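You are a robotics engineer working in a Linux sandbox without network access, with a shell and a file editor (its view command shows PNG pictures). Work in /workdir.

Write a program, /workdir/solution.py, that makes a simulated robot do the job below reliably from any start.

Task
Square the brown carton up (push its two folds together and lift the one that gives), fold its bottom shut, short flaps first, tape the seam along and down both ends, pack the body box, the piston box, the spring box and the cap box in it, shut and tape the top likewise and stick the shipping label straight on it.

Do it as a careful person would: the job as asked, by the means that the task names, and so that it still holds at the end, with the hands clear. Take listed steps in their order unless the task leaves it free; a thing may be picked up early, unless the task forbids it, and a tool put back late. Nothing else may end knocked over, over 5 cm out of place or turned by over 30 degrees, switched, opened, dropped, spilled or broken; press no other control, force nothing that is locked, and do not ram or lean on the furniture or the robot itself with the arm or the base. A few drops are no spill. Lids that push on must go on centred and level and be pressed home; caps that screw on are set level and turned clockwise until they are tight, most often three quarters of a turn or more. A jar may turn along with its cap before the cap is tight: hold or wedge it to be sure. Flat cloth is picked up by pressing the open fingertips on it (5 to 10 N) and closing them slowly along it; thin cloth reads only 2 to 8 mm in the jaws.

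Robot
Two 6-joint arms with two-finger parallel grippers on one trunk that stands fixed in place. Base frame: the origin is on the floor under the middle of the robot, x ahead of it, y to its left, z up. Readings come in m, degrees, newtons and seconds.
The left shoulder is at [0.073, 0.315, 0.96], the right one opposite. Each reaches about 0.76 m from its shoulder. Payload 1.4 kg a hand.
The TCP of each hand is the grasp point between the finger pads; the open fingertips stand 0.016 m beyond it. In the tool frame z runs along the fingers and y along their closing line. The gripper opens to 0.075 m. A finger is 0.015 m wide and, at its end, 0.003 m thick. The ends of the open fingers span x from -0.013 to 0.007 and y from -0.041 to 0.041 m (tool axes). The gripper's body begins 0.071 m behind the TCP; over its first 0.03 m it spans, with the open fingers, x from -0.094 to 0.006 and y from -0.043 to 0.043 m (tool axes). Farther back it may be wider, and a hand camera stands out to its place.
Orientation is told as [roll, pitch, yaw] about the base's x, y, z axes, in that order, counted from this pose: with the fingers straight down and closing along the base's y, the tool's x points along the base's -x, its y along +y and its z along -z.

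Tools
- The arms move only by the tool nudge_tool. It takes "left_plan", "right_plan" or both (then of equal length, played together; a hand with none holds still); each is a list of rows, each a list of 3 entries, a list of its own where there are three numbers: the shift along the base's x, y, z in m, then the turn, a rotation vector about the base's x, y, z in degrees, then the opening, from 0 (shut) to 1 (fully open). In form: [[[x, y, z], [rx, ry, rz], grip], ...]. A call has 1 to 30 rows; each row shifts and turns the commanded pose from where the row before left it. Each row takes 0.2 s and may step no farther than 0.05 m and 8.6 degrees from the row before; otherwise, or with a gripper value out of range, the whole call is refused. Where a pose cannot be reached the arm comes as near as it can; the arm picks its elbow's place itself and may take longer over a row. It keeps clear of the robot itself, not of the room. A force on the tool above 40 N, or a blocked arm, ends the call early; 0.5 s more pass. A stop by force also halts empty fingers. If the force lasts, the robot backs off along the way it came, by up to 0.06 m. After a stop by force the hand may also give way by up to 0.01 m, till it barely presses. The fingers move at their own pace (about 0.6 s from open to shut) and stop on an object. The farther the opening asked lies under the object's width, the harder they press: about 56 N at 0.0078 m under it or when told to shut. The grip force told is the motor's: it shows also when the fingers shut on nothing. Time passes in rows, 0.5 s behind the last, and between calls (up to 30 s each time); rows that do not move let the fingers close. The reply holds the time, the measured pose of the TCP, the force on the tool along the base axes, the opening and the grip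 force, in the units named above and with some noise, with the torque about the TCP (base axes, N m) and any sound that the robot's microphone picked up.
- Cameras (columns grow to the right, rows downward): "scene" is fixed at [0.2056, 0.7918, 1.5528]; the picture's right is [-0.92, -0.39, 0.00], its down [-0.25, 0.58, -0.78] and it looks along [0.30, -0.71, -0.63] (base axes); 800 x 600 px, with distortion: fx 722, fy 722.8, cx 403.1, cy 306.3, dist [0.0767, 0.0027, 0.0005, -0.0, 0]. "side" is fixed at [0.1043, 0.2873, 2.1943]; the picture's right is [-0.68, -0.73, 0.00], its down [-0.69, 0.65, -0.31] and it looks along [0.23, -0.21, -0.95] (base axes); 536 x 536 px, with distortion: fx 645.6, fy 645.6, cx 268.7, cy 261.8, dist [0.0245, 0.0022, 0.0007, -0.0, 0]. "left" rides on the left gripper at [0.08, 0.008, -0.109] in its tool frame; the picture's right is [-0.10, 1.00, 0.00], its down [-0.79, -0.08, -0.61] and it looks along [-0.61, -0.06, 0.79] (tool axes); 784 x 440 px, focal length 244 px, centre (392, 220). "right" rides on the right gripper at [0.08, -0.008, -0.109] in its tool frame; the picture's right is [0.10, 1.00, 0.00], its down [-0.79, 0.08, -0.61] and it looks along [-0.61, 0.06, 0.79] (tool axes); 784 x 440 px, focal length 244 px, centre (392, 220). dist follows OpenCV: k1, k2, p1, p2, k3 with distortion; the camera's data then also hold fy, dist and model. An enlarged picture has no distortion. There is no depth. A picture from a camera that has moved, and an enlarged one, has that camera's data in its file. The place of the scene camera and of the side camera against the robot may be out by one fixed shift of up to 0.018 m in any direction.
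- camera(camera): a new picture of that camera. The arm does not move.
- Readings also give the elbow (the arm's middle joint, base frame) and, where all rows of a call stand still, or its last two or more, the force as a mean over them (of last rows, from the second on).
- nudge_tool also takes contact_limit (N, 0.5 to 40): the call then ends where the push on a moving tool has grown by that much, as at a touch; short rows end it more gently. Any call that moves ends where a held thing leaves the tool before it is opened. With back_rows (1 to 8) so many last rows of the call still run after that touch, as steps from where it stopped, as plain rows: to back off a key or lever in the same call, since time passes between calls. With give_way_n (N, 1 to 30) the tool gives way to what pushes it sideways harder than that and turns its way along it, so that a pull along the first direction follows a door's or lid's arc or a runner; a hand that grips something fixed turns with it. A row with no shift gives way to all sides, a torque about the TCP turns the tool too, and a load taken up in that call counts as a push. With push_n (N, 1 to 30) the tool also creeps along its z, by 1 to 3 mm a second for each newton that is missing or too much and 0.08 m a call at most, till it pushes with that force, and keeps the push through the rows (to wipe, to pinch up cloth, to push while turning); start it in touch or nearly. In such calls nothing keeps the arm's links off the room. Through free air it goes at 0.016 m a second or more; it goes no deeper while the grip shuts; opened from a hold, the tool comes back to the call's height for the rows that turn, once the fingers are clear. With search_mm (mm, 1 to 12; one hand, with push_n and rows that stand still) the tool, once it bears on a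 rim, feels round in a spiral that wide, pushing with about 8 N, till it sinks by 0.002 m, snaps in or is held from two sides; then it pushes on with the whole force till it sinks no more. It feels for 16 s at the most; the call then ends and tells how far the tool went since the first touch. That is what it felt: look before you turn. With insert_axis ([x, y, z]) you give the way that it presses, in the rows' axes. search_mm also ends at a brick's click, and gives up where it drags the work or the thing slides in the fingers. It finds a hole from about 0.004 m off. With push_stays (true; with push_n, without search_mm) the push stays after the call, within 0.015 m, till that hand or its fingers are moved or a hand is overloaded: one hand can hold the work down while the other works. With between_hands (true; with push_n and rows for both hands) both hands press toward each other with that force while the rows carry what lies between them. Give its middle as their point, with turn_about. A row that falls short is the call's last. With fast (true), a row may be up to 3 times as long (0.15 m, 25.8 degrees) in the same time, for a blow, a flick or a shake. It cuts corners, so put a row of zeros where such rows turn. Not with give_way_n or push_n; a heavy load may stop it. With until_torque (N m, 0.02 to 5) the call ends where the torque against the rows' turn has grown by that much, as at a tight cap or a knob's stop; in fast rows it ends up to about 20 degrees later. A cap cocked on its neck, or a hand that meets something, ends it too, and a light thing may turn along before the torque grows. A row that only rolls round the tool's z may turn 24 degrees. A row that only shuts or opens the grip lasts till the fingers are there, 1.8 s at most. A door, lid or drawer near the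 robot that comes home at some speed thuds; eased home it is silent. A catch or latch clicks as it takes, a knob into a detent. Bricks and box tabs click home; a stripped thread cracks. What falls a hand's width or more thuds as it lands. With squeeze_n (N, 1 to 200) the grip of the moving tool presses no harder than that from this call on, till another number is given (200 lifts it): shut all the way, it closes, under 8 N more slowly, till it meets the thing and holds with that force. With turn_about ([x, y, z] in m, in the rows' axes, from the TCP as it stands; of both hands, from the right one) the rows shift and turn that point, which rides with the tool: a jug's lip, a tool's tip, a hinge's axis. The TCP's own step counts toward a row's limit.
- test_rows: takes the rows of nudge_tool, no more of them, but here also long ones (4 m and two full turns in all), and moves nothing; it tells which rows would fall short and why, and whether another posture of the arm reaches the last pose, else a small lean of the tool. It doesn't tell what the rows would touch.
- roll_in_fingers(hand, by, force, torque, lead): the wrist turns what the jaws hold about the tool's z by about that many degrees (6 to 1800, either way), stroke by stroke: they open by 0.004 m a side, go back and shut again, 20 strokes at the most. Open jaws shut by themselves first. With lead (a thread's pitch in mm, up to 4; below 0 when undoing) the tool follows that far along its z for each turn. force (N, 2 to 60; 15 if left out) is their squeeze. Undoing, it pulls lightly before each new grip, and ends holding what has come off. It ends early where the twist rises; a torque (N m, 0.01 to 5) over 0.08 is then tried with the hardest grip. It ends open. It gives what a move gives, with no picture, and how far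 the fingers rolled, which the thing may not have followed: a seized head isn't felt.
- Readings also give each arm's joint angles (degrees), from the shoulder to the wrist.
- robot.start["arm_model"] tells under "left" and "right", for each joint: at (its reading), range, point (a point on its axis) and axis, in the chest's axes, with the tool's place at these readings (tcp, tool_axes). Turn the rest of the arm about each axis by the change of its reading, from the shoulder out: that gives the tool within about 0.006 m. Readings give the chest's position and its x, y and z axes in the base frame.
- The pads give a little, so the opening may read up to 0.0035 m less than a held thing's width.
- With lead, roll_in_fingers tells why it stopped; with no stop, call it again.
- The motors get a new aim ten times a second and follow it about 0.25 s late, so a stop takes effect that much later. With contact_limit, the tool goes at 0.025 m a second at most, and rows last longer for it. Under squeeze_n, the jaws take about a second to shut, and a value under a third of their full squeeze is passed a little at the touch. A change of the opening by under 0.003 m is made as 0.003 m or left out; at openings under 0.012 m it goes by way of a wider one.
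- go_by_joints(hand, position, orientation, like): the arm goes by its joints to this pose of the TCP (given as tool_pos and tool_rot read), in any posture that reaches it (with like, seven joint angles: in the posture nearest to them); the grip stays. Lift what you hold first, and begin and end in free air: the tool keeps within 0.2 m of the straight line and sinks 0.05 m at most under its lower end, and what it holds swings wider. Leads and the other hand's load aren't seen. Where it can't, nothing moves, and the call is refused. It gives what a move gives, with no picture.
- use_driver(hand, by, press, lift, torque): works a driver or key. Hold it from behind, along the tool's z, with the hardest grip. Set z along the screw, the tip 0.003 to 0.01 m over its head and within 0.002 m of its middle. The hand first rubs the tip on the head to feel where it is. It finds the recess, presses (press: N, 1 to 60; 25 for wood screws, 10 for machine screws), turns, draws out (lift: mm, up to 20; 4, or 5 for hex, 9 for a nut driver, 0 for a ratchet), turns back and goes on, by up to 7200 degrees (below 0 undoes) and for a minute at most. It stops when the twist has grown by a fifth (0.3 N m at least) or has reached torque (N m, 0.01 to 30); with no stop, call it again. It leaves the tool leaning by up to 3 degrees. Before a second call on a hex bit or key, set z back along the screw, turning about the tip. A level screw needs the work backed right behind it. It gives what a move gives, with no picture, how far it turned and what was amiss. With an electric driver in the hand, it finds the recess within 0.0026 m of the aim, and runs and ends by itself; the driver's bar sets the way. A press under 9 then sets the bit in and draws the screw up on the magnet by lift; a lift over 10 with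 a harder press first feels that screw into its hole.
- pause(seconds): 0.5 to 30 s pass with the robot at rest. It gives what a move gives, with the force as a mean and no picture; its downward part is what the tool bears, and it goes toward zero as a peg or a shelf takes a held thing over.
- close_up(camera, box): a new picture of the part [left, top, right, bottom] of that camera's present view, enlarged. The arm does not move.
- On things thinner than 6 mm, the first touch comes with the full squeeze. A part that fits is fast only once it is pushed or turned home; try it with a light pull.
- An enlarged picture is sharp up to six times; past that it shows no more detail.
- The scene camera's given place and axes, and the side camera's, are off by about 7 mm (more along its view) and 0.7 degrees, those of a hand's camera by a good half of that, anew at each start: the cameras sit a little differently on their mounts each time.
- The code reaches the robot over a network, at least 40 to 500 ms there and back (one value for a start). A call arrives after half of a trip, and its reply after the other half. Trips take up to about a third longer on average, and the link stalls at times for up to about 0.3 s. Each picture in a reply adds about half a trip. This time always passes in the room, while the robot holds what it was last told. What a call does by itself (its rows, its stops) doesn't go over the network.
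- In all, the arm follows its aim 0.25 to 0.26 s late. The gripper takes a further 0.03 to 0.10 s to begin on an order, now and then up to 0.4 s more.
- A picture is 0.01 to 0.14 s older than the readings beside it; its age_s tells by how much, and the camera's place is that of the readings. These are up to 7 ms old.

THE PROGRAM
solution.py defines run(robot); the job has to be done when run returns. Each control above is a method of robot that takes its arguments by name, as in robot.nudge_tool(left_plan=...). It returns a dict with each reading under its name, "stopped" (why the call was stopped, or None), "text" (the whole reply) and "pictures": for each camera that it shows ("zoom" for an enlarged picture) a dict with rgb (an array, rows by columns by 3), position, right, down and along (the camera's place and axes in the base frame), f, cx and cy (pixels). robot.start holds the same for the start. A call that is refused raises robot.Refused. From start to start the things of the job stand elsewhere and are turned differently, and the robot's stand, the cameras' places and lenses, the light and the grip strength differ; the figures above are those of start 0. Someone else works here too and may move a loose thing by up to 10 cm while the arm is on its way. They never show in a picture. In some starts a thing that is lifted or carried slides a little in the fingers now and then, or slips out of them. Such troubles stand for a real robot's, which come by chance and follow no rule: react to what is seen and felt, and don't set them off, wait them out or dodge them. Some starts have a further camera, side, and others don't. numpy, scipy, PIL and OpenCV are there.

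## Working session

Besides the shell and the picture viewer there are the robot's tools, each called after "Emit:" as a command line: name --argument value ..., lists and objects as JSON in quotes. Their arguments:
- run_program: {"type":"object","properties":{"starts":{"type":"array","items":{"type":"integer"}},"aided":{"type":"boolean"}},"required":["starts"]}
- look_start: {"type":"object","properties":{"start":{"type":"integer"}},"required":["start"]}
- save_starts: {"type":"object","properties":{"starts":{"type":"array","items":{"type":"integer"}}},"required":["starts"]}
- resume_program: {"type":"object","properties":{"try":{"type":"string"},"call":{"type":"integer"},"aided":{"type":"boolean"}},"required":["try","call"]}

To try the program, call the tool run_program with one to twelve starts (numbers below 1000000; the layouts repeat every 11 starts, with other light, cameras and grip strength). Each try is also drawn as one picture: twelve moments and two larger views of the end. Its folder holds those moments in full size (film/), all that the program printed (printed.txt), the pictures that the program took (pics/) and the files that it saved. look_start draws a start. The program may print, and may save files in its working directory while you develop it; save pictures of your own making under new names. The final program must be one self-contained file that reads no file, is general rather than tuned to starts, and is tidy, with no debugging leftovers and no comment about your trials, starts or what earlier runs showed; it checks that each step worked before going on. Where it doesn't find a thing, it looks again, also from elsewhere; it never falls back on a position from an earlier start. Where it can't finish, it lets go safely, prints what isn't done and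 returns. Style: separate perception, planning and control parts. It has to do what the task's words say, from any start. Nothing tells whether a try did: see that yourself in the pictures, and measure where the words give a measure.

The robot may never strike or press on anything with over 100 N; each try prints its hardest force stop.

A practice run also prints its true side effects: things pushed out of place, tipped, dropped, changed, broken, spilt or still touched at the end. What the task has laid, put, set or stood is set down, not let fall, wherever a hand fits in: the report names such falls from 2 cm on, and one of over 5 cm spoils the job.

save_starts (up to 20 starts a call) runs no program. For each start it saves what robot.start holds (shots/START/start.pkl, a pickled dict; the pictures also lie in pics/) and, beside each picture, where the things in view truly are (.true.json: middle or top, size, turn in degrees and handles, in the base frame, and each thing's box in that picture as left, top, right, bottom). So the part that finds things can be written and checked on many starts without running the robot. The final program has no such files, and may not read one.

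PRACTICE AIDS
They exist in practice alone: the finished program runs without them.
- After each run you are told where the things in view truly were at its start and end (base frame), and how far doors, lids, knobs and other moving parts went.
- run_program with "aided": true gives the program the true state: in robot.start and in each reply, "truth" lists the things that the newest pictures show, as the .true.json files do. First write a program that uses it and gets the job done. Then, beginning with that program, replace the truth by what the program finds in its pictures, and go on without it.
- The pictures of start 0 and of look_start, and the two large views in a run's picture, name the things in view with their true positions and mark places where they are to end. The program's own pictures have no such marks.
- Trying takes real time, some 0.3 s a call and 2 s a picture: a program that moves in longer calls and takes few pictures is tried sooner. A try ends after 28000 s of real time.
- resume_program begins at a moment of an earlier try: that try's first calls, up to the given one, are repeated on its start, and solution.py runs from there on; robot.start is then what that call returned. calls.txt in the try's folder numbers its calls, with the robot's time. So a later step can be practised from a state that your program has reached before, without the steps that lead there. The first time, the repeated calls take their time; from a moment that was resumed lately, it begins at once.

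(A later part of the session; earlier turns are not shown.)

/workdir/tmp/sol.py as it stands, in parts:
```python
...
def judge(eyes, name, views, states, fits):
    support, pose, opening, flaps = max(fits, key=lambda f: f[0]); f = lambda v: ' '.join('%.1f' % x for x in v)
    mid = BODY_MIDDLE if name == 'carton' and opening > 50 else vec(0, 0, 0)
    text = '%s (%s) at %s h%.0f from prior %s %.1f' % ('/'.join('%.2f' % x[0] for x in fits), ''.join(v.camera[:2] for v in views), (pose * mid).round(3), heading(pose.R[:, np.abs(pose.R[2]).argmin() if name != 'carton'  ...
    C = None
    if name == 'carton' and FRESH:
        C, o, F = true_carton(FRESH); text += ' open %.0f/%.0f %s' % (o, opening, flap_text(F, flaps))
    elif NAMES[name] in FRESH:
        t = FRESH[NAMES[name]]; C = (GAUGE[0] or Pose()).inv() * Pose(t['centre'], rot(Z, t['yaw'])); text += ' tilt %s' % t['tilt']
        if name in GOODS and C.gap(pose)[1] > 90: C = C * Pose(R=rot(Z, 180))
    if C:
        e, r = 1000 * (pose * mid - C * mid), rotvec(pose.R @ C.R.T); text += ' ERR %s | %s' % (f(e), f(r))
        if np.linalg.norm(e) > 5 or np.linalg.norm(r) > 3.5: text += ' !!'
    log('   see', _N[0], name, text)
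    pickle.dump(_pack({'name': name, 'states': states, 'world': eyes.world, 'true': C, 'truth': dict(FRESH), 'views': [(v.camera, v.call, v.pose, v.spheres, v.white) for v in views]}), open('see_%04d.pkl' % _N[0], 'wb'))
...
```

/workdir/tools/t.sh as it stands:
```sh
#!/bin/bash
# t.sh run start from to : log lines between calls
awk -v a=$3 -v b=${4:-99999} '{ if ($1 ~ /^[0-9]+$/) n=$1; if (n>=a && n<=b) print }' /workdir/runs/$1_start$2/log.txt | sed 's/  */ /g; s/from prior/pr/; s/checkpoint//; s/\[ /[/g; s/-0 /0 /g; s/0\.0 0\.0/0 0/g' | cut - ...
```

```bash
cd /workdir && CUT=200 tools/t.sh 069 34 115 150; echo; CUT=200 tools/t.sh 069 43 131 166; grep -n -A75 '^class Squaring' src/plan.py
```

```text
116 go t238 L 374 -29 813 e -3 1 -2/0 0 0 F 1 -1 0 w0 | R 519 -248 830 e 1 0 -4/0 0 0 F 2 0 0 w75
 see 120 carton 0.91 (siscleri) at [0.53 -0.01 0.742] h-87 pr [-0. -1.] 0.0 open 2/2 ERR 2.4 0.6 0.3 | 0 0 -0.4
121 move t241 L 375 -31 766 e -2 0 -1/0 0 0 F 0 -1 0 w0 | R 517 -249 775 e -1 0 -2/0 0 0 F 0 0 0 w75
122 move t242 L 375 -31 764 e -2 0 -0/0 0 0 F -1 0 1 w0 | R 517 -249 772 e -1 0 -2/0 0 0 F -1 0 1 w75
123 move t243 L 375 -31 763 e -2 0 1/0 0 0 F 0 0 0 w0 | R 517 -250 771 e -1 0 -1/0 0 0 F 0 0 0 w75
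124 move t244 L 375 -30 760 e -2 1 -0/0 0 0 F 1 0 0 w0 | R 517 -250 768 e -1 0 -2/0 0 0 F -1 1 0 w75
125 move t246 L 375 -30 759 e -2 1 0/0 0 0 F 0 0 1 w0 | R 516 -250 765 e -2 0 -3/0 1 0 F -1 0 0 w75
126 move t247 L 375 -30 756 e -2 1 -1/0 0 0 F -1 0 1 w0 | R 517 -250 764 e -1 0 -2/0 0 0 F -1 0 0 w75
127 move t248 L 375 -31 755 e -2 1 1/0 0 0 F 0 0 2 w0 | R 517 -250 764 e -1 -1 -1/0 0 0 F -2 0 2 w75
128 move t249 L 375 -31 755 e -2 0 3/0 0 0 F -1 0 4 w0 | R 517 -250 764 e -1 0 1/0 0 0 F -1 0 3 w75
129 move t250 L 375 -31 755 e -2 1 5/0 0 0 F -1 0 4 w0 | R 517 -250 764 e -1 -1 3/0 0 0 F -2 1 4 w75
130 move t251 L 375 -31 755 e -2 0 7/0 0 0 F -1 0 5 w0
 table -0.0 -0.001
131 move t252 R 517 -250 764 e -1 0 1/0 0 0 F 2 0 2 w75
132 move t255 L 390 -31 762 e 0 0 -0/0 0 0 F 0 0 0 w0
133 move t257 L 406 -28 760 e -3 1 -2/0 0 0 F -2 2 0 w0
134 move t258 L 408 -28 759 e -3 1 -1/1 0 0 F 0 0 2 w0
135 move t259 L 410 -29 758 e -3 1 1/0 0 0 F -1 0 2 w0
136 move t261 L 411 -29 758 e -3 0 3/0 0 0 F -3 1 1 w0
137 move t262 L 412 -30 758 e -4 0 4/0 0 0 F -3 1 3 w0
138 move t263 L 412 -30 758 e -5 0 6/0 0 0 F -2 2 3 w0
139 move t265 L 413 -30 757 e -5 -1 8/0 0 0 F -2 1 4 w0
 ledge 0.003
140 move t267 L 412 -31 755 e -2 -1 -3/-1 0 0 F -2 0 15 w0
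 see 142 carton 0.98 (sisc) at [0.539 -0.012 0.742] h-89 pr [9. -2.] 1.1 open 2/2 ERR 2.3 1.6 0.3 | 0.0 -0.1 -0.5
143 move t269 R 519 -233 764 e -3 5 1/1 1 0 F -4 -4 4 w75
144 move t272 L 414 -32 755 e 1 -3 -2/-1 0 0 F -3 1 12 w0 | R 530 -229 806 e 3 -1 -9/0 -1 0 F 1 -4 -2 w75
 see 146 carton 0.40/0.42/0.40/0.40/0.40/0.42/0.42/0.42 (sisc) at [0.544 -0.015 0.742] h-90 pr [5. -2.] 1.4 open 10/23 ERR 5.7 -6.7 -22.9 | -0.4 10.7 -4.3 !!
147 move t276 L 416 -31 754 e 3 -1 -3/-1 -1 0 F -4 4 14 w0 | R 531 -229 766 e 9 9 3/2 -2 1 F 1 -3 1 w75
!! RETRY 147 square_up the carton did not open
148 move t278 L 418 -30 758 e 1 1 4/0 0 0 F -1 2 4 w0 | R 532 -230 766 e 0 -1 -0/0 0 0 F 3 0 0 w75
149 move t280 L 417 -30 759 e 1 1 4/1 0 0 F -2 0 4 w22 | R 532 -230 766 e 0 -1 -0/0 0 0 F 2 -1 0 w75
150 move t282 L 403 -31 811 e 0 3 -1/1 0 0 F 0 0 0 w22 | R 528 -239 821 e 0 1 -3/0 0 0 F 0 0 -1 w75
 see 154 carton 0.92 (siscleri) at [0.556 -0.008 0.742] h-90 pr [16. 5.] 1.0 open 2/2 ERR 2.4 0.7 0.3 | 0.0 -0.2 -0.5

132 go t274 L 426 244 816 e -1 -1 1/0 0 0 F 0 0 0 w0 | R 467 -37 830 e 0 1 -1/0 0 0 F 2 1 0 w75
 see 136 carton 0.96 (siscleri) at [0.568 0.18 0.742] h-107 pr [-0. -1.] 0.1 open 2/2 ERR -0.6 -0.8 0.4 | -0.0 -0.1 -0.1
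137 move t277 L 423 243 765 e -4 -1 -2/0 1 0 F 0 1 1 w0 | R 466 -37 773 e -1 1 0/0 0 0 F -1 -1 0 w75
138 move t278 L 425 246 765 e -2 2 -1/0 0 0 F -1 -1 0 w0
139 move t278 L 426 242 765 e -1 -2 -1/0 0 0 F -1 2 0 w0
140 move t280 L 428 242 764 e 1 -2 0/0 0 0 F 0 0 0 w0 | R 466 -37 771 e -1 2 -0/0 0 0 F 1 0 1 w75
141 move t281 L 428 242 763 e 1 -2 0/0 0 0 F 0 1 1 w0 | R 466 -37 769 e -1 1 -0/0 0 0 F 0 0 0 w75
142 move t282 L 426 243 759 e 0 -1 -1/0 0 0 F 1 0 2 w0 | R 466 -37 767 e 0 2 0/0 0 0 F 1 0 1 w75
143 move t283 L 428 242 758 e 1 -2 -0/0 0 0 F 0 1 1 w0 | R 466 -37 767 e 0 2 2/0 0 0 F 0 -1 2 w75
144 move t284 L 428 242 757 e 1 -3 1/0 0 0 F 0 0 5 w0 | R 467 -37 767 e 0 2 4/0 0 0 F -1 -1 4 w75
145 move t285 R 467 -37 767 e 0 1 5/0 0 0 F -2 -1 5 w75
 table 0.002 0.005
146 move t286 R 467 -37 767 e 0 2 1/0 0 0 F 0 0 0 w75
147 move t289 L 441 240 764 e 2 -1 1/0 0 0 F 2 0 1 w0
148 move t290 L 436 243 762 e -3 2 -2/0 0 0 F -2 0 1 w0
149 move t291 L 440 241 765 e 1 0 1/0 0 0 F 1 -1 -1 w0
150 move t292 L 455 235 762 e -2 0 -2/0 0 0 F -1 0 0 w0
151 move t294 L 460 233 761 e 1 -1 -1/0 0 0 F -1 2 0 w0
152 move t295 L 462 232 760 e 1 -2 0/0 0 0 F -2 -1 1 w0
153 move t297 L 464 233 760 e 2 -1 2/0 0 0 F -1 0 3 w0
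154 move t298 L 465 232 760 e 1 -2 4/0 0 0 F -2 2 3 w0
155 move t299 L 467 231 760 e 2 -2 6/0 0 0 F -3 2 5 w0
 ledge 0.003
156 move t302 L 465 231 759 e -2 -1 -1/0 0 0 F -2 0 8 w0
 see 158 carton 0.97 (sisc) at [0.581 0.172 0.742] h-110 pr [13. -8.] 3.7 open 2/2 ERR -0.3 -0.1 0.3 | 0.0 -0.1 -0.2
159 move t304 R 473 -22 768 e 3 5 2/1 -1 0 F -2 -4 1 w75
160 move t306 L 465 231 758 e -1 0 -1/0 0 0 F 0 3 12 w0 | R 477 -18 823 e 5 2 2/1 -1 0 F 0 -4 -1 w75
 see 162 carton 0.47/0.97 (sisc) at [0.583 0.174 0.742] h-110 pr [2. 2.] 0.7 open 20/21 ERR 0.0 -0.9 -2.0 | 0.4 1.1 -0.5
163 move t313 L 465 232 758 e 0 0 -1/0 0 0 F 0 2 6 w0 | R 535 166 869 e -3 3 3/0 0 0 F -3 -5 3 w75
165 move t329 R 497 54 925 e 1 2 -1/0 0 0 F 1 0 1 w75
 see 168 carton 0.89/0.42/0.24/0.28 (siscri) at [0.588 0.176 0.819] h-108 pr [5. 2.] 1.7 open 92/92 ERR 1.4 -1.4 0.2 | -0.0 -0.1 -0.4
60:class Squaring:
61-    """The left hand pins the bottom layer by the ledge of its flap; the right pushes the far fold in and lifts it."""
62-
63-    BOUNDS = [(-0.02, 0.015), (26, 29), (-6, 6), (-0.034, -0.022), (-10, 40), (-10, 45), (0, 42), (-30, 25)]
64-    LEDGE, STEEP = -DEPTH / 2 - FLAP, 18
65-
66-    def __init__(self, carton, ledge, lean, twist, along, *lift):
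67-        self.carton, self.ledge, self.along, self.floor = carton, ledge, along, 0.0
68-        self.first_lean, self.lean, self.twist, self.lift = self.STEEP, lean, twist, lift
69-
70-    def pin(self, inward, height, lean=None):
71-        """The left hand, so far inside the ledge's edge and so high over the table. It starts steep, and leans out of the rising flap's way."""
72-        return self.carton * touching(vec(self.ledge, self.LEDGE + inward, height - CARD / 2), rot(X, lean or self.first_lean) @ aim(0, self.twist))
73-
74-    def pin_force(self, lean):
75-        return self.carton.R @ vec(0, lean / 6, -15)
76-
77-    def fold(self, opening, shift=(0, 0, 0)):
78-        """The right hand at the fold when the carton stands this far open."""
79-        first_lean, last_lean, roll, turn = self.lift
80-        share, angle = min(opening, 90) / 90, math.radians(opening)
81-        axes = rot(Y, 14 + roll * min(opening, 110) / 90) @ rot(X, first_lean + share * (last_lean - first_lean)) @ aim(90 + share * turn)
82-        corner = vec(LENGTH / 2 + WIDTH * math.cos(angle), self.along, CARD / 2 + WIDTH * math.sin(angle))
83-        below = 0.009 + 0.012 * min(1, opening / 40)
84-        beside = 0.002 + 0.004 * math.sin(angle) + below * max(0.0, -math.cos(angle)) / math.sin(max(angle, 1))
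85-        return self.carton * touching(corner + (beside, 0, self.floor - below) + np.array(shift), axes, OUTER_TIP)
86-
87-    def ease(self, clutter, room):
88-        shapes = {'right': OPEN_HAND}
89-        marks = [ease(room, self.pin(0.004, 0.004, self.lean), self.fold(opening), shapes) for opening in (45, 90, 146)]
90-        return blend(marks + [ease(room, self.pin(-0.02, 0.004), self.fold(2, (0.014, 0, 0)), shapes, clutter)])
91-
92-    @classmethod
93-    def plan(cls, world):
94-        clutter, room = Room(world.clutter()), Room([TABLE] + world.clutter())
95-        values, mark = best(lambda *values: cls(world.carton, *values).ease(clutter, room), cls.BOUNDS, enough=0.4)
96-        log('   plan square', values, mark)  #DEV
97-        plan = cls(world.carton, *values)
98-        plan.first_lean = plan.STEEP if world.opening < 20 else plan.lean
99-        return plan
100-
101-
102-def gun_spheres():
103-    handle = [(*(HANDLE + (x, 0, 0)), 0.018) for x in (-0.05, -0.025, 0, 0.025, 0.05)]
104-    roll = [(*(ROLL + 0.028 * level(angle)), GUN_HEIGHT) for angle in range(0, 360, 45)]
105-    nose = [(*(ROLLER + share * (ROLL - ROLLER) + (0, 0, z)), 0.015) for share in (0, 0.2, 0.4) for z in (-0.014, 0.014)]
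106-    return np.array(handle + roll + nose)
107-
108-
109-GUN_SPHERES = gun_spheres()
110-GUN_GRIP = 0.7
111-
112-
113-def gun_grasp(facing, lean, along):
114-    """The tool in the gun's axes, across the handle. `facing` is 1 with the camera toward the nose, -1 toward the butt."""
115-    fingers = rot(Y, -lean) @ -Z
116-    return Pose((along, HANDLE[1], 0.002), axes_zx(fingers, facing * X))
117-
118-
119-def lying_gun(x, y, yaw, height=0.0):
120-    return Pose((x, y, TABLE_Z + GUN_HEIGHT + height), rot(Z, yaw))
121-
122-
123-GUN_GRASPS = {-1: [(10, 45), (-0.085, -0.062)], 1: [(-3, 16), (-0.072, -0.056)]}
124-
125-
126-def gun_ease(world, gun, grasp):
127-    """How well the right hand can take or leave the gun here, from above."""
128-    clutter = Room(world.clutter(gun=False) + (world.carton_boxes() if world.opening > 10 else []))
129-    shapes = {'right': hand_spheres(GUN_GRIP * FULL_OPENING)}
130-    hand = gun * grasp
131-    marks = [ease(clutter, right=hand, shapes=shapes, fingers=clutter), ease(clutter, right=hand.shifted(0.06 * Z), shapes=shapes)]
132-    if gun is not world.gun_home:
133-        marks += [(clutter.gap(placed(gun, GUN_SPHERES)) - 0.004) / 0.015, (gun.p[0] - world.edge - 0.045) / 0.03]
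134-    return blend(marks)
135-
```

```bash
cd /workdir && CUT=200 tools/t.sh 069 40 140 153 | cut -c1-150; echo; CUT=150 tools/t.sh 069 40 205 230;  CUT=150 tools/t.sh 069 40 445 453
```

```text
140 move t283 L 414 8 762 e 0 0 1/0 0 0 F -2 0 1 w0
141 move t285 L 415 8 760 e 0 0 1/0 0 0 F -1 1 1 w0
142 move t286 L 418 6 760 e 1 -2 3/0 0 0 F -1 1 1 w0
143 move t288 L 419 5 760 e 1 -2 5/0 0 0 F -1 1 2 w0
144 move t289 L 420 5 760 e 0 -2 7/0 0 0 F -3 1 2 w0
145 move t291 L 423 4 760 e 1 -3 9/0 0 0 F -3 1 3 w0
 ledge 0.003
146 move t293 L 422 4 758 e -1 0 -2/-1 1 0 F -3 1 11 w0
 see 148 carton 0.97 (sisc) at [0.548 0.013 0.742] h-94 pr [14. -4.] 1.2 open 2/2 ERR -0.0 -1.1 0.2 | -0.0 -0.0 -0.2
149 move t296 R 508 -204 766 e -3 6 2/2 1 0 F -3 -4 2 w75
150 move t298 L 422 2 757 e 0 -3 -2/-1 0 0 F -2 2 13 w0 | R 519 -201 807 e 3 -1 -8/0 -1 1 F -2 -5 -3 w75
 see 152 carton 0.54/0.52/0.54/0.54/0.54/0.41/0.41/0.42 (sisc) at [0.566 0.019 0.742] h-92 pr [18. 5.] 2.4 open 3/2 ERR 22.7 -3.2 -50.0 | 0.5 22.9 -1.
153 move t303 L 425 3 757 e 2 -2 -3/0 0 0 F -4 3 14 w0 | R 521 -200 768 e 10 9 3/2 -3 0 F 3 -3 0 w75
!! RETRY 153 square_up the carton did not open

205 move t376 L 416 8 760 e 0 -1 1/0 0 0 F -2 2 1 w0
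206 move t378 L 418 9 760 e 0 -1 3/0 0 0 F -2 1 0 w0
207 move t379 L 419 8 760 e -1 -1 5/0 0 0 F -2 1 2 w0
208 move t380 L 419 8 760 e -2 -1 7/0 0 0 F -2 2 3 w0
209 move t382 L 421 7 760 e -2 -1 8/0 0 0 F -3 2 3 w0
 ledge 0.003
210 move t384 L 419 7 758 e -2 0 -2/-1 1 0 F -1 0 12 w0
 see 212 carton 0.97 (sisc) at [0.547 0.015 0.742] h-95 pr [11. -3.] 1.7 open 2/2 ERR 0.1 -1.1 0.4 | -0.0 -0.1 -0.3
213 move t387 R 504 -202 766 e -2 5 2/2 1 0 F -3 -4 3 w75
214 move t390 L 421 5 757 e 2 -3 -2/-1 0 0 F -2 1 14 w0 | R 519 -198 805 e 7 -1 -10/0 -1 1 F 0 -5 -4 w75
 see 216 carton 0.53/0.60/0.53/0.53/0.53/0.61/0.60/0.61 (sisc) at [0.551 0.021 0.742] h-94 pr [4. 5.] 1.6 open 8/24 ERR 1.8 -2.8 -28.3 | 0.6 12.9 -1.8
218 move t400 L 423 3 754 e 5 -5 -5/-3 0 1 F -1 2 9 w0 | R 542 17 849 e -1 4 -6/0 0 0 F -1 -1 0 w75
220 move t416 R 529 -112 910 e -1 -1 -2/0 1 0 F 2 1 0 w75
 see 223 carton 0.05/0.15/0.08/0.16/0.19/0.08/0.36/0.43/0.10/0.11/0.98/0.98/0.98/0.98/0.98/0.98 (siscri) at [0.56 0.072 0.742] h-92 pr [10. 51.] 1.7 o
224 move t424 L 425 5 755 e 2 2 1/0 0 0 F -1 0 3 w0
225 move t426 L 406 4 821 e 1 1 1/0 0 0 F 0 0 0 w0 | R 530 -126 950 e 1 0 -3/0 1 0 F -1 0 0 w75
 see 229 carton 0.98/0.20/0.18/0.26 (siscleri) at [0.561 0.072 0.742] h-92 pr [0. 0.] 0.0 open 2/2 ERR 1.0 -1.2 0.3 | 0.1 -0.2 -0.3
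!! RETRY 229 square_up the carton does not stay square
230 move t430 L 406 4 821 e 1 0 0/0 0 0 F 1 0 0 w0 | R 530 -126 950 e 0 0 0/0 0 0 F 1 1 0 w75
445 move t765 L 427 13 759 e -3 0 5/1 0 0 F -4 2 4 w0
 ledge 0.003
446 move t767 L 426 12 758 e -1 0 -1/0 1 0 F -4 2 12 w0
 see 448 carton 0.97 (sisc) at [0.554 0.016 0.742] h-95 pr [9. -4.] 0.9 open 2/1 ERR 0.8 -1.2 0.4 | -0.0 -0.1 0.1
449 move t770 R 512 -200 766 e 0 5 2/2 0 0 F -3 -5 3 w75
450 move t772 L 427 10 758 e 1 -2 -1/-1 0 0 F -2 2 14 w0 | R 523 -198 804 e 6 -1 -12/0 -1 1 F 1 -4 -2 w75
 see 452 carton 0.51/0.62/0.51/0.51/0.51/0.62/0.62/0.62 (sisc) at [0.556 0.02 0.742] h-95 pr [2. 4.] 0.9 open 8/23 ERR 0.9 -2.6 -23.7 | 0.7 11.0 -1.5 
453 move t778 L 434 8 758 e 10 -5 -0/-2 -2 1 F 1 -1 0 w0 | R 547 -169 867 e -3 -182 12/-12 -8 12 F 0 -1 0 w75
 !! STOP 453 stopped in row 11 (left hand): the force on the tool passed its limit at 40 N (the readings are from after the ['stopped in row 11 (left 
!! RETRY 453 square_up an arm was stopped
```

```bash
cd /workdir && cat src/sight.py
```

```text
# ---------------------------------------------------------------------------
# Perception: the cameras and where things are
# ---------------------------------------------------------------------------

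ROBOT_LOOKS = [(Box(Pose((0.02, 0, 0.897)), (0.11, 0.44, 0.028)), 'dark'), (Box(Pose((-0.02, 0, 1.4)), (0.04, 0.04, 0.5)), 'dark')]
FIXED_ERROR, MOUNT_ERROR = [0.01, 0.01, 0.015] + [0.6] * 3, [0.003, 0.003, 0.005] + [0.3] * 3
ARM_ERROR = [0.5, 0.4, 0.4, 2.0, 1.6, 2.4, 0.008, 0.003, 0.002]
ROUGH, FINE = (0.04, 0.025, 0.015), (0.015, 0.008, 0.004, 0.004)


def slid(pose, x, y, yaw):
    return nudged(pose, vec(x, y, 0, 0, 0, yaw))


class Cameras:
    """Takes views, and works out how far the cameras and the arms' joints are from what is told of them."""

    def __init__(self, arms):
        pictures = arms.robot.start['pictures']
        self.fixed = [name for name in ('side', 'scene') if name in pictures]
        self.mount = {hand: arms.pose(hand).inv() * picture_pose(pictures[hand]) for hand in SIDE}
        self.error = {name: np.zeros(6) for name in self.fixed + list(SIDE)}
        self.white = {}

    def take(self, arms, name):
        view = View(name, arms.picture(name), np.vstack([arms.spheres(hand) for hand in SIDE]), self.white.get(name))
        self.white[name] = view.white
        view.call = _N[0]  #DEV
        view.pose = self.place(view, self.error, arms.offset)
        return view

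    def place(self, view, error, offset):
        name, pose = view.camera, view.given
        if name in SIDE:
            pose = forward(name, true_joints(name, pose * self.mount[name].inv(), offset[name])) * self.mount[name]
        return pose * Pose(error[name][:3], from_rotvec(error[name][3:]))

    def align(self, arms, world, views, reaches):
        """Make all views agree with each other, by the errors of the cameras and joints and the places of the things."""
        things, names = world.things(), list(self.error)
        spread = np.concatenate([MOUNT_ERROR if name in SIDE else FIXED_ERROR for name in names] + 2 * [ARM_ERROR] + len(things) * [(0.03, 0.03, 15)])
        values = np.concatenate([*self.error.values(), *arms.offset.values(), np.zeros(3 * len(things))])

        def state(trial):
            errors, offsets, moves = np.split(trial, [6 * len(names), -3 * len(things)])
            poses = {name: slid(things[name], *move) for name, move in zip(things, moves.reshape(-1, 3))}
            return dict(zip(names, errors.reshape(-1, 6))), dict(zip(SIDE, offsets.reshape(2, -1))), poses

        def parts(poses):
            return [part for name, pose in poses.items() for part in world.looks(name, pose)]

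        def misses(trial):
            error, offset, poses = state(trial)
            frames = frames_of(parts(poses))
            return np.concatenate([match.misses(frames, self.place(match.view, error, offset)) for match in matches])

        for reach in reaches:
            shown = parts(state(values)[2])
            matches = [Matches(view, shown, ROBOT_LOOKS, reach) for view in views]
            values, _ = solve(misses, values, spread, max(1.0, reach / 0.005), 2)
            self.error, arms.offset, poses = state(values)
            for view in views:
                view.pose = self.place(view, self.error, arms.offset)
        self.matches, self.frames = matches, frames_of(parts(poses))  #DEV
        for name, pose in poses.items():
            world.note(name, pose)
        return (np.abs(misses(values)) < 2).sum() / (sum(len(match.expected) for match in matches) + 5)


class Eyes:
    """Keeps the world's things where the cameras see them."""

    LEAST_MARK = {'carton': 0.3, 'gun': 0.25, 'label': 0.25, **dict.fromkeys(GOODS, 0.2), 'tray': 0.1}
    LEAST_SUPPORT, GOOD_SUPPORT = {'gun': 0.35}, 0.65

    def __init__(self, arms, world):
        self.arms, self.world, self.cameras = arms, world, Cameras(arms)

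    def take(self, *names):
        return [self.cameras.take(self.arms, name) for name in names]

    def look(self, name):
        """New views of a thing: from the fixed cameras, and from each hand that bears nothing and faces it."""
        arms, names = self.arms, list(self.cameras.fixed)
        FRESH.clear()  #DEV
        corners = np.vstack([box.corners() for box, _ in self.world.looks(name, self.world.things()[name])])
        for hand in SIDE:
            right, down, along = ((arms.pose(hand) * self.cameras.mount[hand]).inv() * corners).T
            facing = (np.abs(right) < 1.55 * along) & (down > -0.88 * along) & (down < 0.3 * along) & (along < 0.7)
            if facing.mean() > 0.3 and hand in arms.idle():
                names.append(hand)
        return self.take(*names)

    def others(self, name):
        return ROBOT_LOOKS + [part for other, pose in self.world.things().items() if other != name for part in self.world.looks(other, pose)]

    def discover(self, views):
        """Search the whole bench for the things as they lie before the job. Gives the names of those that do not show."""
        world = self.world
        for name in self.LEAST_MARK:
            if name in world.things() or (name == 'tray' and len(world.goods) < len(GOODS)):
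                continue
            lying = Pose((-WIDTH / 2 if name == 'carton' else 0, 0, TABLE_Z + HEIGHTS[name]))
            near, radius = (np.mean([pose.p for pose in world.goods.values()], axis=0), 0.05) if name == 'tray' else ((0.5, 0), 0.8)
            place, mark = search(views, world.looks(name, lying), [box for box, _ in self.others(name)], near, radius)
            log('   search', name, (place * lying).p, heading(place.R[:, 0]), mark)  #DEV
            if mark > self.LEAST_MARK[name]:
                world.note(name, place * lying)
                if name == 'carton':
                    self.cameras.align(self.arms, world, views, ROUGH + FINE[1:2])
        return [name for name in self.LEAST_MARK if name not in world.things()]

    def calibrate(self, views):
        """Make many views agree, and read off them what only shows then. Tells whether they do agree."""
        world = self.world
        self.cameras.align(self.arms, world, views, ROUGH + FINE[:2])
        boxes = [box for box, _ in self.others('carton')]
        turned = world.carton * Pose((WIDTH, 0, 0), rot(Z, 180))
        world.carton = max(world.carton, turned, key=lambda pose: self._slit(views, pose, boxes))
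        support = self.cameras.align(self.arms, world, views, FINE)
        white = bench_map(views, 'white', TABLE_Z, boxes + world.carton_boxes())[:, np.abs(BENCH_Y - world.tray.p[1] + 0.3) < 0.4]
        rise = np.convolve(white.mean(axis=1), [1, 1, 1, 0, -1, -1, -1], 'same')
        world.edge = BENCH_X[np.where((BENCH_X > 0.19) & (BENCH_X < world.tray.p[0] - TRAY_HALF[1]), rise, -1).argmax()] + 0.008
        world.gun_home = world.gun
        log('   calibrated', support, 'edge', world.edge, world.edge - world.tray.p[0], 'slit', self._slit(views, world.carton, boxes))  #DEV
        return support > 0.65

    @staticmethod
    def _slit(views, blank, boxes):
        """How dark a line shows where the upper flaps of a blank in this pose would part."""
        points = blank * np.array([(WIDTH - LENGTH / 2 + x, end * y, 0.011) for x in (-0.012, 0, 0.012) for end in (1, -1) for y in np.linspace(0.06, 0.115, 6)])
        dips = [0.0]
        for view in views:
            left, line, right = view.share('light', view.project(points)[None]).reshape(3, -1)
            dips += list(((left + right) / 2 - line)[view.shows(points, boxes).reshape(3, -1).all(axis=0)])
        return np.mean(dips)

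    def _fit(self, name, views, pose, opening, flaps, reaches):
        """A thing's pose, and the carton's opening and flaps, fitted from these; with the share of the outline that shows there."""
        def state(values):
            if len(values) == 3:
                return slid(pose, *values), opening, flaps
            return slid(pose, *values[:3]), opening + values[3], {key: flaps.get(key, 0.0) + more for key, more in zip(FLAPS, values[4:])}

        spread = [0.03, 0.03, 15]
        if name == 'carton' and opening > 5:
            spread += [self.world.slack()] + [3 if abs(wrap(flaps.get(key, 0), 90)) < 15 else 10 for key in FLAPS]
        values, doubt, support = fit(views, lambda values: looks(name, *state(values)), spread, self.others(name), reaches)
        return support * min(1.0, 0.004 / doubt[:2].max()), *state(values)

    def _guesses(self, name, views, pose, opening, flaps):
        """Poses to fit a thing from that is not where it was: the same way up, wherever its colours show nearby."""
        corners = np.vstack([box.corners() for box, _ in looks(name, pose, opening, flaps)])
        middle = Pose((*(corners.min(axis=0) + corners.max(axis=0))[:2] / 2, 0), rot(Z, heading(pose.R[:, np.abs(pose.R[2]).argmin()])))
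        parts = looks(name, middle.inv() * pose, opening, flaps)
        if name == 'carton':
            half = np.abs(middle.inv() * corners).max(axis=0)
            parts = [(Box(Pose((0, 0, (half[2] + TABLE_Z) / 2)), (*half[:2], 0)), 'brown')]
        place, _ = search(views, parts, [box for box, _ in self.others(name)], middle.p, 0.25)
        turn = heading(place.R[:, 0]) - heading(middle.R[:, 0])
        turns = [0, wrap(turn, 180) if name == 'carton' or name in GOODS else turn]
        return [Pose(place.p, rot(Z, turn) @ middle.R) * middle.inv() * pose for turn in turns]

    def follow(self, name, *states, views=None):
        """See where a thing is now. For the carton, further (pose, opening, flaps) that it may have can be given. Tells whether it showed."""
        world, views = self.world, views or self.look(name)
        states = [(world.things()[name], world.opening, world.flaps), *states]
        fits = [self._fit(name, views, *state, FINE) for state in states]
        if max(found[0] for found in fits) < self.GOOD_SUPPORT:
            for pose, *shape in states:
                fits += [self._fit(name, views, guess, *shape, ROUGH + FINE[1:]) for guess in [pose] + self._guesses(name, views, pose, *shape)]
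        support, pose, opening, flaps = max(fits, key=lambda found: found[0])
        judge(self, name, views, states, fits)  #DEV
        if support < self.LEAST_SUPPORT.get(name, 0.5):
            return False
        world.note(name, pose)
        world.opening, world.flaps = opening, flaps
        return True

    def patch(self, hand, name, place):
        """Which spots of a hand's picture, round about the box that it holds at this place, have that box's colour."""
        view = self.cameras.take(self.arms, hand)
        corners = view.project(Box(self.arms.pose(hand) * place, GOODS_HALF + 0.012).corners())
        grid = np.meshgrid(*np.linspace(corners.min(axis=0), corners.max(axis=0), 48).T)
        return view.share(GOODS[name], np.dstack(grid)) > 0.5
```

```bash
cd /workdir && for d in runs/069_start*; do grep -E 'see .* open (1[0-9]|2[0-9]|[4-9])/' $d/log.txt | head -1 | sed 's/  */ /g; s/from prior/pr/' | cut -c1-140; done; for d in runs/067_start* runs/068_start*; do echo $d $(grep -E 'ledge|FAILED|plan square' $d/log.txt | sed 's/  */ /g' | tr '\n' ' ' | cut -c1-300); done
```

```text
 see 144 carton 0.51/0.94 (sisc) at [0.608 0.066 0.742] h-111 pr [2. 2.] 0.8 open 20/20 ERR 0.4 -1.0 0.1 | -0.1 0.1 -0.2
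 see 146 carton 0.40/0.42/0.40/0.40/0.40/0.42/0.42/0.42 (sisc) at [ 0.544 -0.015 0.742] h-90 pr [ 5. -2.] 1.4 open 10/23 ERR 5.7 -6.7 -22.9 
 see 145 carton 0.45/0.95 (sisc) at [0.51 0.078 0.742] h-91 pr [3. 3.] 1.2 open 20/20 ERR 0.1 -1.0 -1.6 | 0.1 0.9 -0.1
 see 147 carton 0.51/0.97 (sisc) at [0.558 0.127 0.742] h-102 pr [2. 2.] 0.8 open 21/21 ERR 0.2 -1.0 0.2 | -0.0 0.0 -0.0
 see 169 carton 0.18/0.21/0.14/0.14/0.19/0.19/0.17/0.29 (sisc) at [0.557 0.041 0.742] h-85 pr [ 8. 18.] 5.4 open 6/18 ERR 9.7 7.6 -41.1 | -1
 see 149 carton 0.44/0.97 (sisc) at [0.549 0.126 0.742] h-92 pr [3. 3.] 0.9 open 18/20 ERR 0.6 -1.5 -3.7 | 0.1 1.7 -0.8
 see 148 carton 0.45/0.95 (sisc) at [0.521 0.127 0.742] h-93 pr [1. 3.] 0.7 open 18/19 ERR -0.9 -1.0 -4.2 | 0.1 2.0 -0.3
 see 216 carton 0.53/0.60/0.53/0.53/0.53/0.61/0.60/0.61 (sisc) at [0.551 0.021 0.742] h-94 pr [4. 5.] 1.6 open 8/24 ERR 1.8 -2.8 -28.3 | 0.6
 see 157 carton 0.50/0.97 (sisc) at [0.563 0.076 0.742] h-104 pr [2. 2.] 0.9 open 21/21 ERR -0.1 -0.3 0.3 | 0.0 -0.1 -0.1
 see 147 carton 0.46/0.91 (sisc) at [ 0.574 -0.015 0.742] h-110 pr [3. 3.] 1.6 open 22/22 ERR -0.0 -1.1 -0.0 | 0.0 0.1 -0.1
 see 162 carton 0.47/0.97 (sisc) at [0.583 0.174 0.742] h-110 pr [2. 2.] 0.7 open 20/21 ERR 0.0 -0.9 -2.0 | 0.4 1.1 -0.5
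runs/067_start0
runs/067_start1
runs/067_start10
runs/067_start17
runs/067_start2
runs/067_start3
runs/067_start4
runs/067_start5
runs/067_start6
runs/067_start7
runs/067_start8
runs/067_start9
runs/068_start22 plan square [ -0.01 29. 6. -0.022 38.265 -10. 42. 25. ] 0.926 ledge 0.003 !! FAILED 321 the roller has left its way
runs/068_start23 plan square [ 0.025 28.938 -1.44 -0.022 -3.638 -4.014 16.586 -30. ] 1.04 ledge 0.003 !! FAILED 159 the carton did not open
runs/068_start24 plan square [ 0.025 28.951 -5.864 -0.022 -1.903 -3.906 25.847 -30. ] 0.96 ledge 0.002 !! FAILED 153 the carton did not open
runs/068_start25
runs/068_start26 !! FAILED 101 an arm was stopped on its way
runs/068_start27 plan square [ -0.01 28.919 6. -0.022 20.723 -10. 41.503 24.816] 0.919 ledge 0.003 !! FAILED 614 a flap does not fold
runs/068_start28
runs/068_start29 plan square [ 0.024 28.862 -4.615 -0.022 -5.93 -4.838 18.132 -30. ] 1.104 ledge 0.003 !! FAILED 240 the fingers miss the flap
runs/068_start30
runs/068_start31
runs/068_start32 plan square [ -0.01 29. 6. -0.027 26.102 -10. 42. 25. ] 0.829 ledge 0.003 !! FAILED 728 the gun is not to be seen
```

```bash
cd /workdir && CUT=150 tools/t.sh 068 23 140 159 | tail -14; CUT=150 tools/t.sh 068 24 138 153 | tail -12; CUT=150 tools/t.sh 069 37 160 170; CUT=150 tools/t.sh 069 37 316 326
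```

```text
146 pin_blan t359 L 350 -23 761 e -1 0 -1/0 0 0 F -1 1 0 w0
147 feel_dow t361 L 352 -24 758 e 0 -1 -1/0 0 0 F -1 1 1 w0
148 feel_dow t362 L 354 -26 758 e 0 -2 1/0 0 0 F 0 1 0 w0
149 feel_dow t364 L 355 -25 758 e -1 -2 2/0 0 0 F -1 1 1 w0
150 feel_dow t366 L 356 -25 757 e -1 -2 4/0 0 0 F -2 2 3 w0
151 feel_dow t367 L 360 -28 757 e 1 -5 6/0 0 0 F -2 2 3 w0
152 feel_dow t369 L 360 -28 757 e 0 -5 8/0 0 0 F -2 1 6 w0
 ledge 0.003
153 pin_blan t371 L 358 -30 755 e -2 -2 -2/0 2 0 F -2 2 10 w0
 see 155 carton 0.98 (sisc) at [0.488 -0.002 0.742] h-91 pr [12. -3.] 0.8 open 2/2 ERR 0.1 -0.7 0.2 | -0 0 -0.2
156 open_bla t375 R 458 -220 766 e -4 6 2/2 2 -1 F -2 -6 2 w75
157 lift_fol t378 R 469 -187 834 e 0 24 7/5 0 0 F 1 0 -1 w75
 see 159 carton 0.98/0.98 (sisc) at [0.493 0.026 0.742] h-91 pr [5. 28.] 0.2 open 2/2 ERR 0.4 -0.0 0.2 | -0.0 -0.1 -0.3
!! FAILED 159 the carton did not open
142 feel_dow t321 L 348 41 759 e 0 -1 1/0 0 0 F -2 1 1 w0
143 feel_dow t323 L 349 42 759 e 0 -1 2/0 0 0 F -1 0 3 w0
144 feel_dow t324 L 351 42 759 e 1 -1 4/0 0 0 F -3 1 2 w0
145 feel_dow t326 L 354 41 758 e 1 -2 6/0 0 0 F -1 1 3 w0
146 feel_dow t327 L 355 42 758 e 1 -1 7/0 0 0 F -3 1 5 w0
 ledge 0.002
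147 pin_blan t330 L 354 40 756 e -1 -1 -2/-1 1 0 F -3 1 11 w0
 see 149 carton 0.98 (sisc) at [0.48 0.079 0.742] h-86 pr [14. -2.] 1.4 open 2/2 ERR -0.1 -1.1 0.2 | -0.0 -0.0 -0.1
150 open_bla t333 R 473 -140 764 e -2 7 2/2 1 0 F -2 -6 1 w75
151 lift_fol t336 R 484 -134 816 e 4 -2 -11/0 -1 1 F 2 -4 -3 w75
 see 153 carton 0.23/0.34/0.18/0.25/0.25/0.34/0.34/0.34 (sisc) at [0.487 0.084 0.742] h-80 pr [7. 5.] 6.1 open 5/21 ERR 16.5 -7.3 -55.6 | -4.2 26.3 1.
!! FAILED 153 the carton did not open
160 move t382 L 422 7 761 e 0 -2 5/0 0 0 F -2 2 1 w0
161 move t384 L 424 6 760 e 0 -3 7/0 0 0 F -2 2 1 w0
162 move t385 L 424 6 760 e -1 -3 8/0 0 0 F -3 2 2 w0
 ledge 0.003
163 move t388 L 423 5 758 e -1 -1 -2/0 1 0 F -2 0 11 w0
 see 165 carton 0.97 (sisc) at [0.549 0.023 0.742] h-91 pr [12. -3.] 1.4 open 2/2 ERR 0.3 -3.0 0.4 | 0.0 -0.2 -0.1
166 move t391 R 525 -192 764 e 0 9 2/2 0 0 F -3 -5 1 w75
167 move t393 L 424 3 758 e 1 -3 -2/-1 0 0 F -2 1 11 w0 | R 538 -188 811 e 9 4 -2/1 -2 0 F 2 -4 -2 w75
 see 169 carton 0.18/0.21/0.14/0.14/0.19/0.19/0.17/0.29 (sisc) at [0.557 0.041 0.742] h-85 pr [8. 18.] 5.4 open 6/18 ERR 9.7 7.6 -41.1 | -1.3 19.3 1.7
170 move t399 L 427 4 757 e 3 -2 -3/-1 0 0 F -4 3 13 w0 | R 536 -188 769 e 11 14 7/3 -3 0 F -1 -1 0 w75
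!! RETRY 170 square_up the carton did not open
316 move t644 L 419 48 758 e -2 0 -2/0 1 0 F -2 0 11 w0
 see 318 carton 0.96 (sisc) at [0.545 0.024 0.742] h-91 pr [6. -2.] 1.1 open 2/2 ERR 0.1 -2.8 0.3 | -0.1 -0.1 -0.0
319 move t647 R 517 -192 768 e 2 8 5/1 0 0 F -2 -5 1 w75
320 move t650 L 419 47 758 e -1 -1 -1/-1 1 0 F -3 1 13 w0 | R 517 -189 817 e 5 5 0/1 -1 0 F 2 -3 -1 w75
 see 322 carton 0.46/0.96 (sisc) at [0.547 0.027 0.742] h-91 pr [2. 3.] 0.9 open 17/17 ERR 0.2 -2.1 -0.2 | 0.0 0.3 0.1
323 move t658 L 418 48 757 e 0 0 -1/-1 1 0 F -1 0 10 w0 | R 507 4 863 e -1 2 3/0 1 0 F 1 -3 4 w75
325 move t674 R 506 -118 923 e 0 0 5/0 0 0 F -1 0 -1 w75
 see 328 carton 0.90/0.90/0.25/0.30 (siscri) at [0.548 0.029 0.819] h-90 pr [2. 2.] 0.5 open 92/92 ERR 0.7 -2.2 0.2 | 0.0 -0.1 -0.1
```

```bash
cd /workdir && for d in runs/069_start*; do echo $d; grep -E 'plan square' $d/log.txt | sed 's/  */ /g' | cut -c1-140 | tail -3; done; grep -n -A22 '^def hand_spheres' src/space.py; grep -n -A12 '^def aim' src/geom.py; grep -n -A8 '^def touching' src/*.py
```

```text
runs/069_start33
 plan square [ -0.02 29. 6. -0.022 33.584 -10. 42. 24.15 ] 1.134
runs/069_start34
 plan square [ 0.014 28.732 -4.99 -0.022 4.415 2.729 17.386 -30. ] 0.681
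 plan square [ 0.013 28.789 -3.774 -0.022 0.631 4.317 13.327 -30. ] 0.708
 plan square [ 0.014 28.947 -2.956 -0.023 4.373 5.282 15.214 -30. ] 0.613
runs/069_start35
 plan square [ -0.02 28.986 6. -0.022 0.518 -8.914 42. -30. ] 1.064
runs/069_start36
 plan square [ -0.02 29. 6. -0.022 39.222 -10. 42. 23.11 ] 1.047
runs/069_start37
 plan square [ 0.014 29. -6. -0.023 0.066 5.115 15.814 -30. ] 0.652
 plan square [ 0.015 28.791 -5.925 -0.022 -2.811 4.828 15.733 -30. ] 0.687
 plan square [-0.02 29. 6. -0.022 9.513 -5.875 42. 25. ] 0.882
runs/069_start38
 plan square [-0.02 29. 6. -0.022 10.773 -6.005 42. 24.718] 0.886
runs/069_start39
 plan square [ -0.02 29. 6. -0.022 6.114 -10. 42. 24.176] 1.121
runs/069_start40
 plan square [ 0.015 29. -5.865 -0.022 -2.483 3.86 15.898 -29.759] 0.745
 plan square [ 0.015 29. -5.825 -0.022 -2.143 3.56 15.137 -29.941] 0.777
 plan square [ 0.015 28.95 -5.848 -0.022 -2.955 4.306 16.077 -30. ] 0.723
runs/069_start41
 plan square [ -0.02 28.603 6. -0.023 36.85 -10. 42. 22.5 ] 1.075
runs/069_start42
 plan square [-0.02 29. 6. -0.022 24.882 -9.205 36.335 25. ] 0.79
runs/069_start43
 plan square [-0.02 29. 6. -0.024 40. -7.039 42. 24.607] 0.882
62:def hand_spheres(opening=0.0, held=None):
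63-    """The hand at this opening (m), with the spheres of what it holds, in the tool's axes."""
64-    finger = FINGER_SPHERES + (0, opening / 2, 0, 0)
65-    return np.vstack([PALM_SPHERES, finger, finger * (1, -1, 1, 1)] + ([] if held is None else [held]))
66-
67-
68-SHUT_HAND, OPEN_HAND = hand_spheres(), hand_spheres(FULL_OPENING)
69-
70-
71-def arm_spheres(hand, q, shape=SHUT_HAND):
72-    """Spheres (x, y, z, radius) that stand for the arm and its hand at these joint angles."""
73-    tool, points, axes = chain(hand, q)
74-    spheres = np.empty((LINKS + len(shape), 4))
75-    spheres[:LINKS - 1, :3], spheres[:LINKS, 3] = LINK_SHARES @ points[1:5], 0.044
76-    spheres[LINKS - 1, :3] = points[4] + 0.048 * SIDE[hand] * axes[4]
77-    spheres[LINKS:, :3], spheres[LINKS:, 3] = tool * shape[:, :3], shape[:, 3]
78-    return spheres
79-
80-
81-def clearance(a, b):
82-    """Least gap between two sets of spheres."""
83-    return (np.sqrt(((a[:, None, :3] - b[None, :, :3]) ** 2).sum(axis=2)) - a[:, None, 3] - b[None, :, 3]).min()
84-
118:def aim(yaw, lean=0.0, roll=0.0):
119-    """Tool axes: fingers down, then leaning out by `lean` toward `yaw`, rolled about their own line."""
120-    return rot(Z, yaw) @ rot(Y, -lean) @ TOOL_DOWN @ rot(Z, roll)
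121-
122-
123-# ---------------------------------------------------------------------------
124-# Kinematics
125-# ---------------------------------------------------------------------------
126-
127-SIDE = {'left': 1.0, 'right': -1.0}
128-OTHER = {'left': 'right', 'right': 'left'}
129-SHOULDER_Z = 0.96
130-UPPER_ARM, FOREARM, FOREARM_RISE, WRIST, HAND, FINGER_OFFSET = 0.264, 0.245, 0.06, 0.074, 0.1663, 0.044
src/plan.py:20:def touching(point, axes, tip=FINGERTIP):
src/plan.py-21-    """The tool's pose with these axes that brings a point of the tool to a place."""
src/plan.py-22-    return Pose(point - axes @ tip, axes)
src/plan.py-23-
src/plan.py-24-
src/plan.py-25-def pressing(point, axes, way, opening=0.0):
src/plan.py-26-    """The tool's pose with these axes whose fingertips touch a face at this point, going this way into it."""
src/plan.py-27-    local = way @ axes
src/plan.py-28-    corner = vec(0.0005 + 0.0065 * math.tanh(8 * local[0]), 0.003 * math.tanh(8 * local[1]), 0)
```

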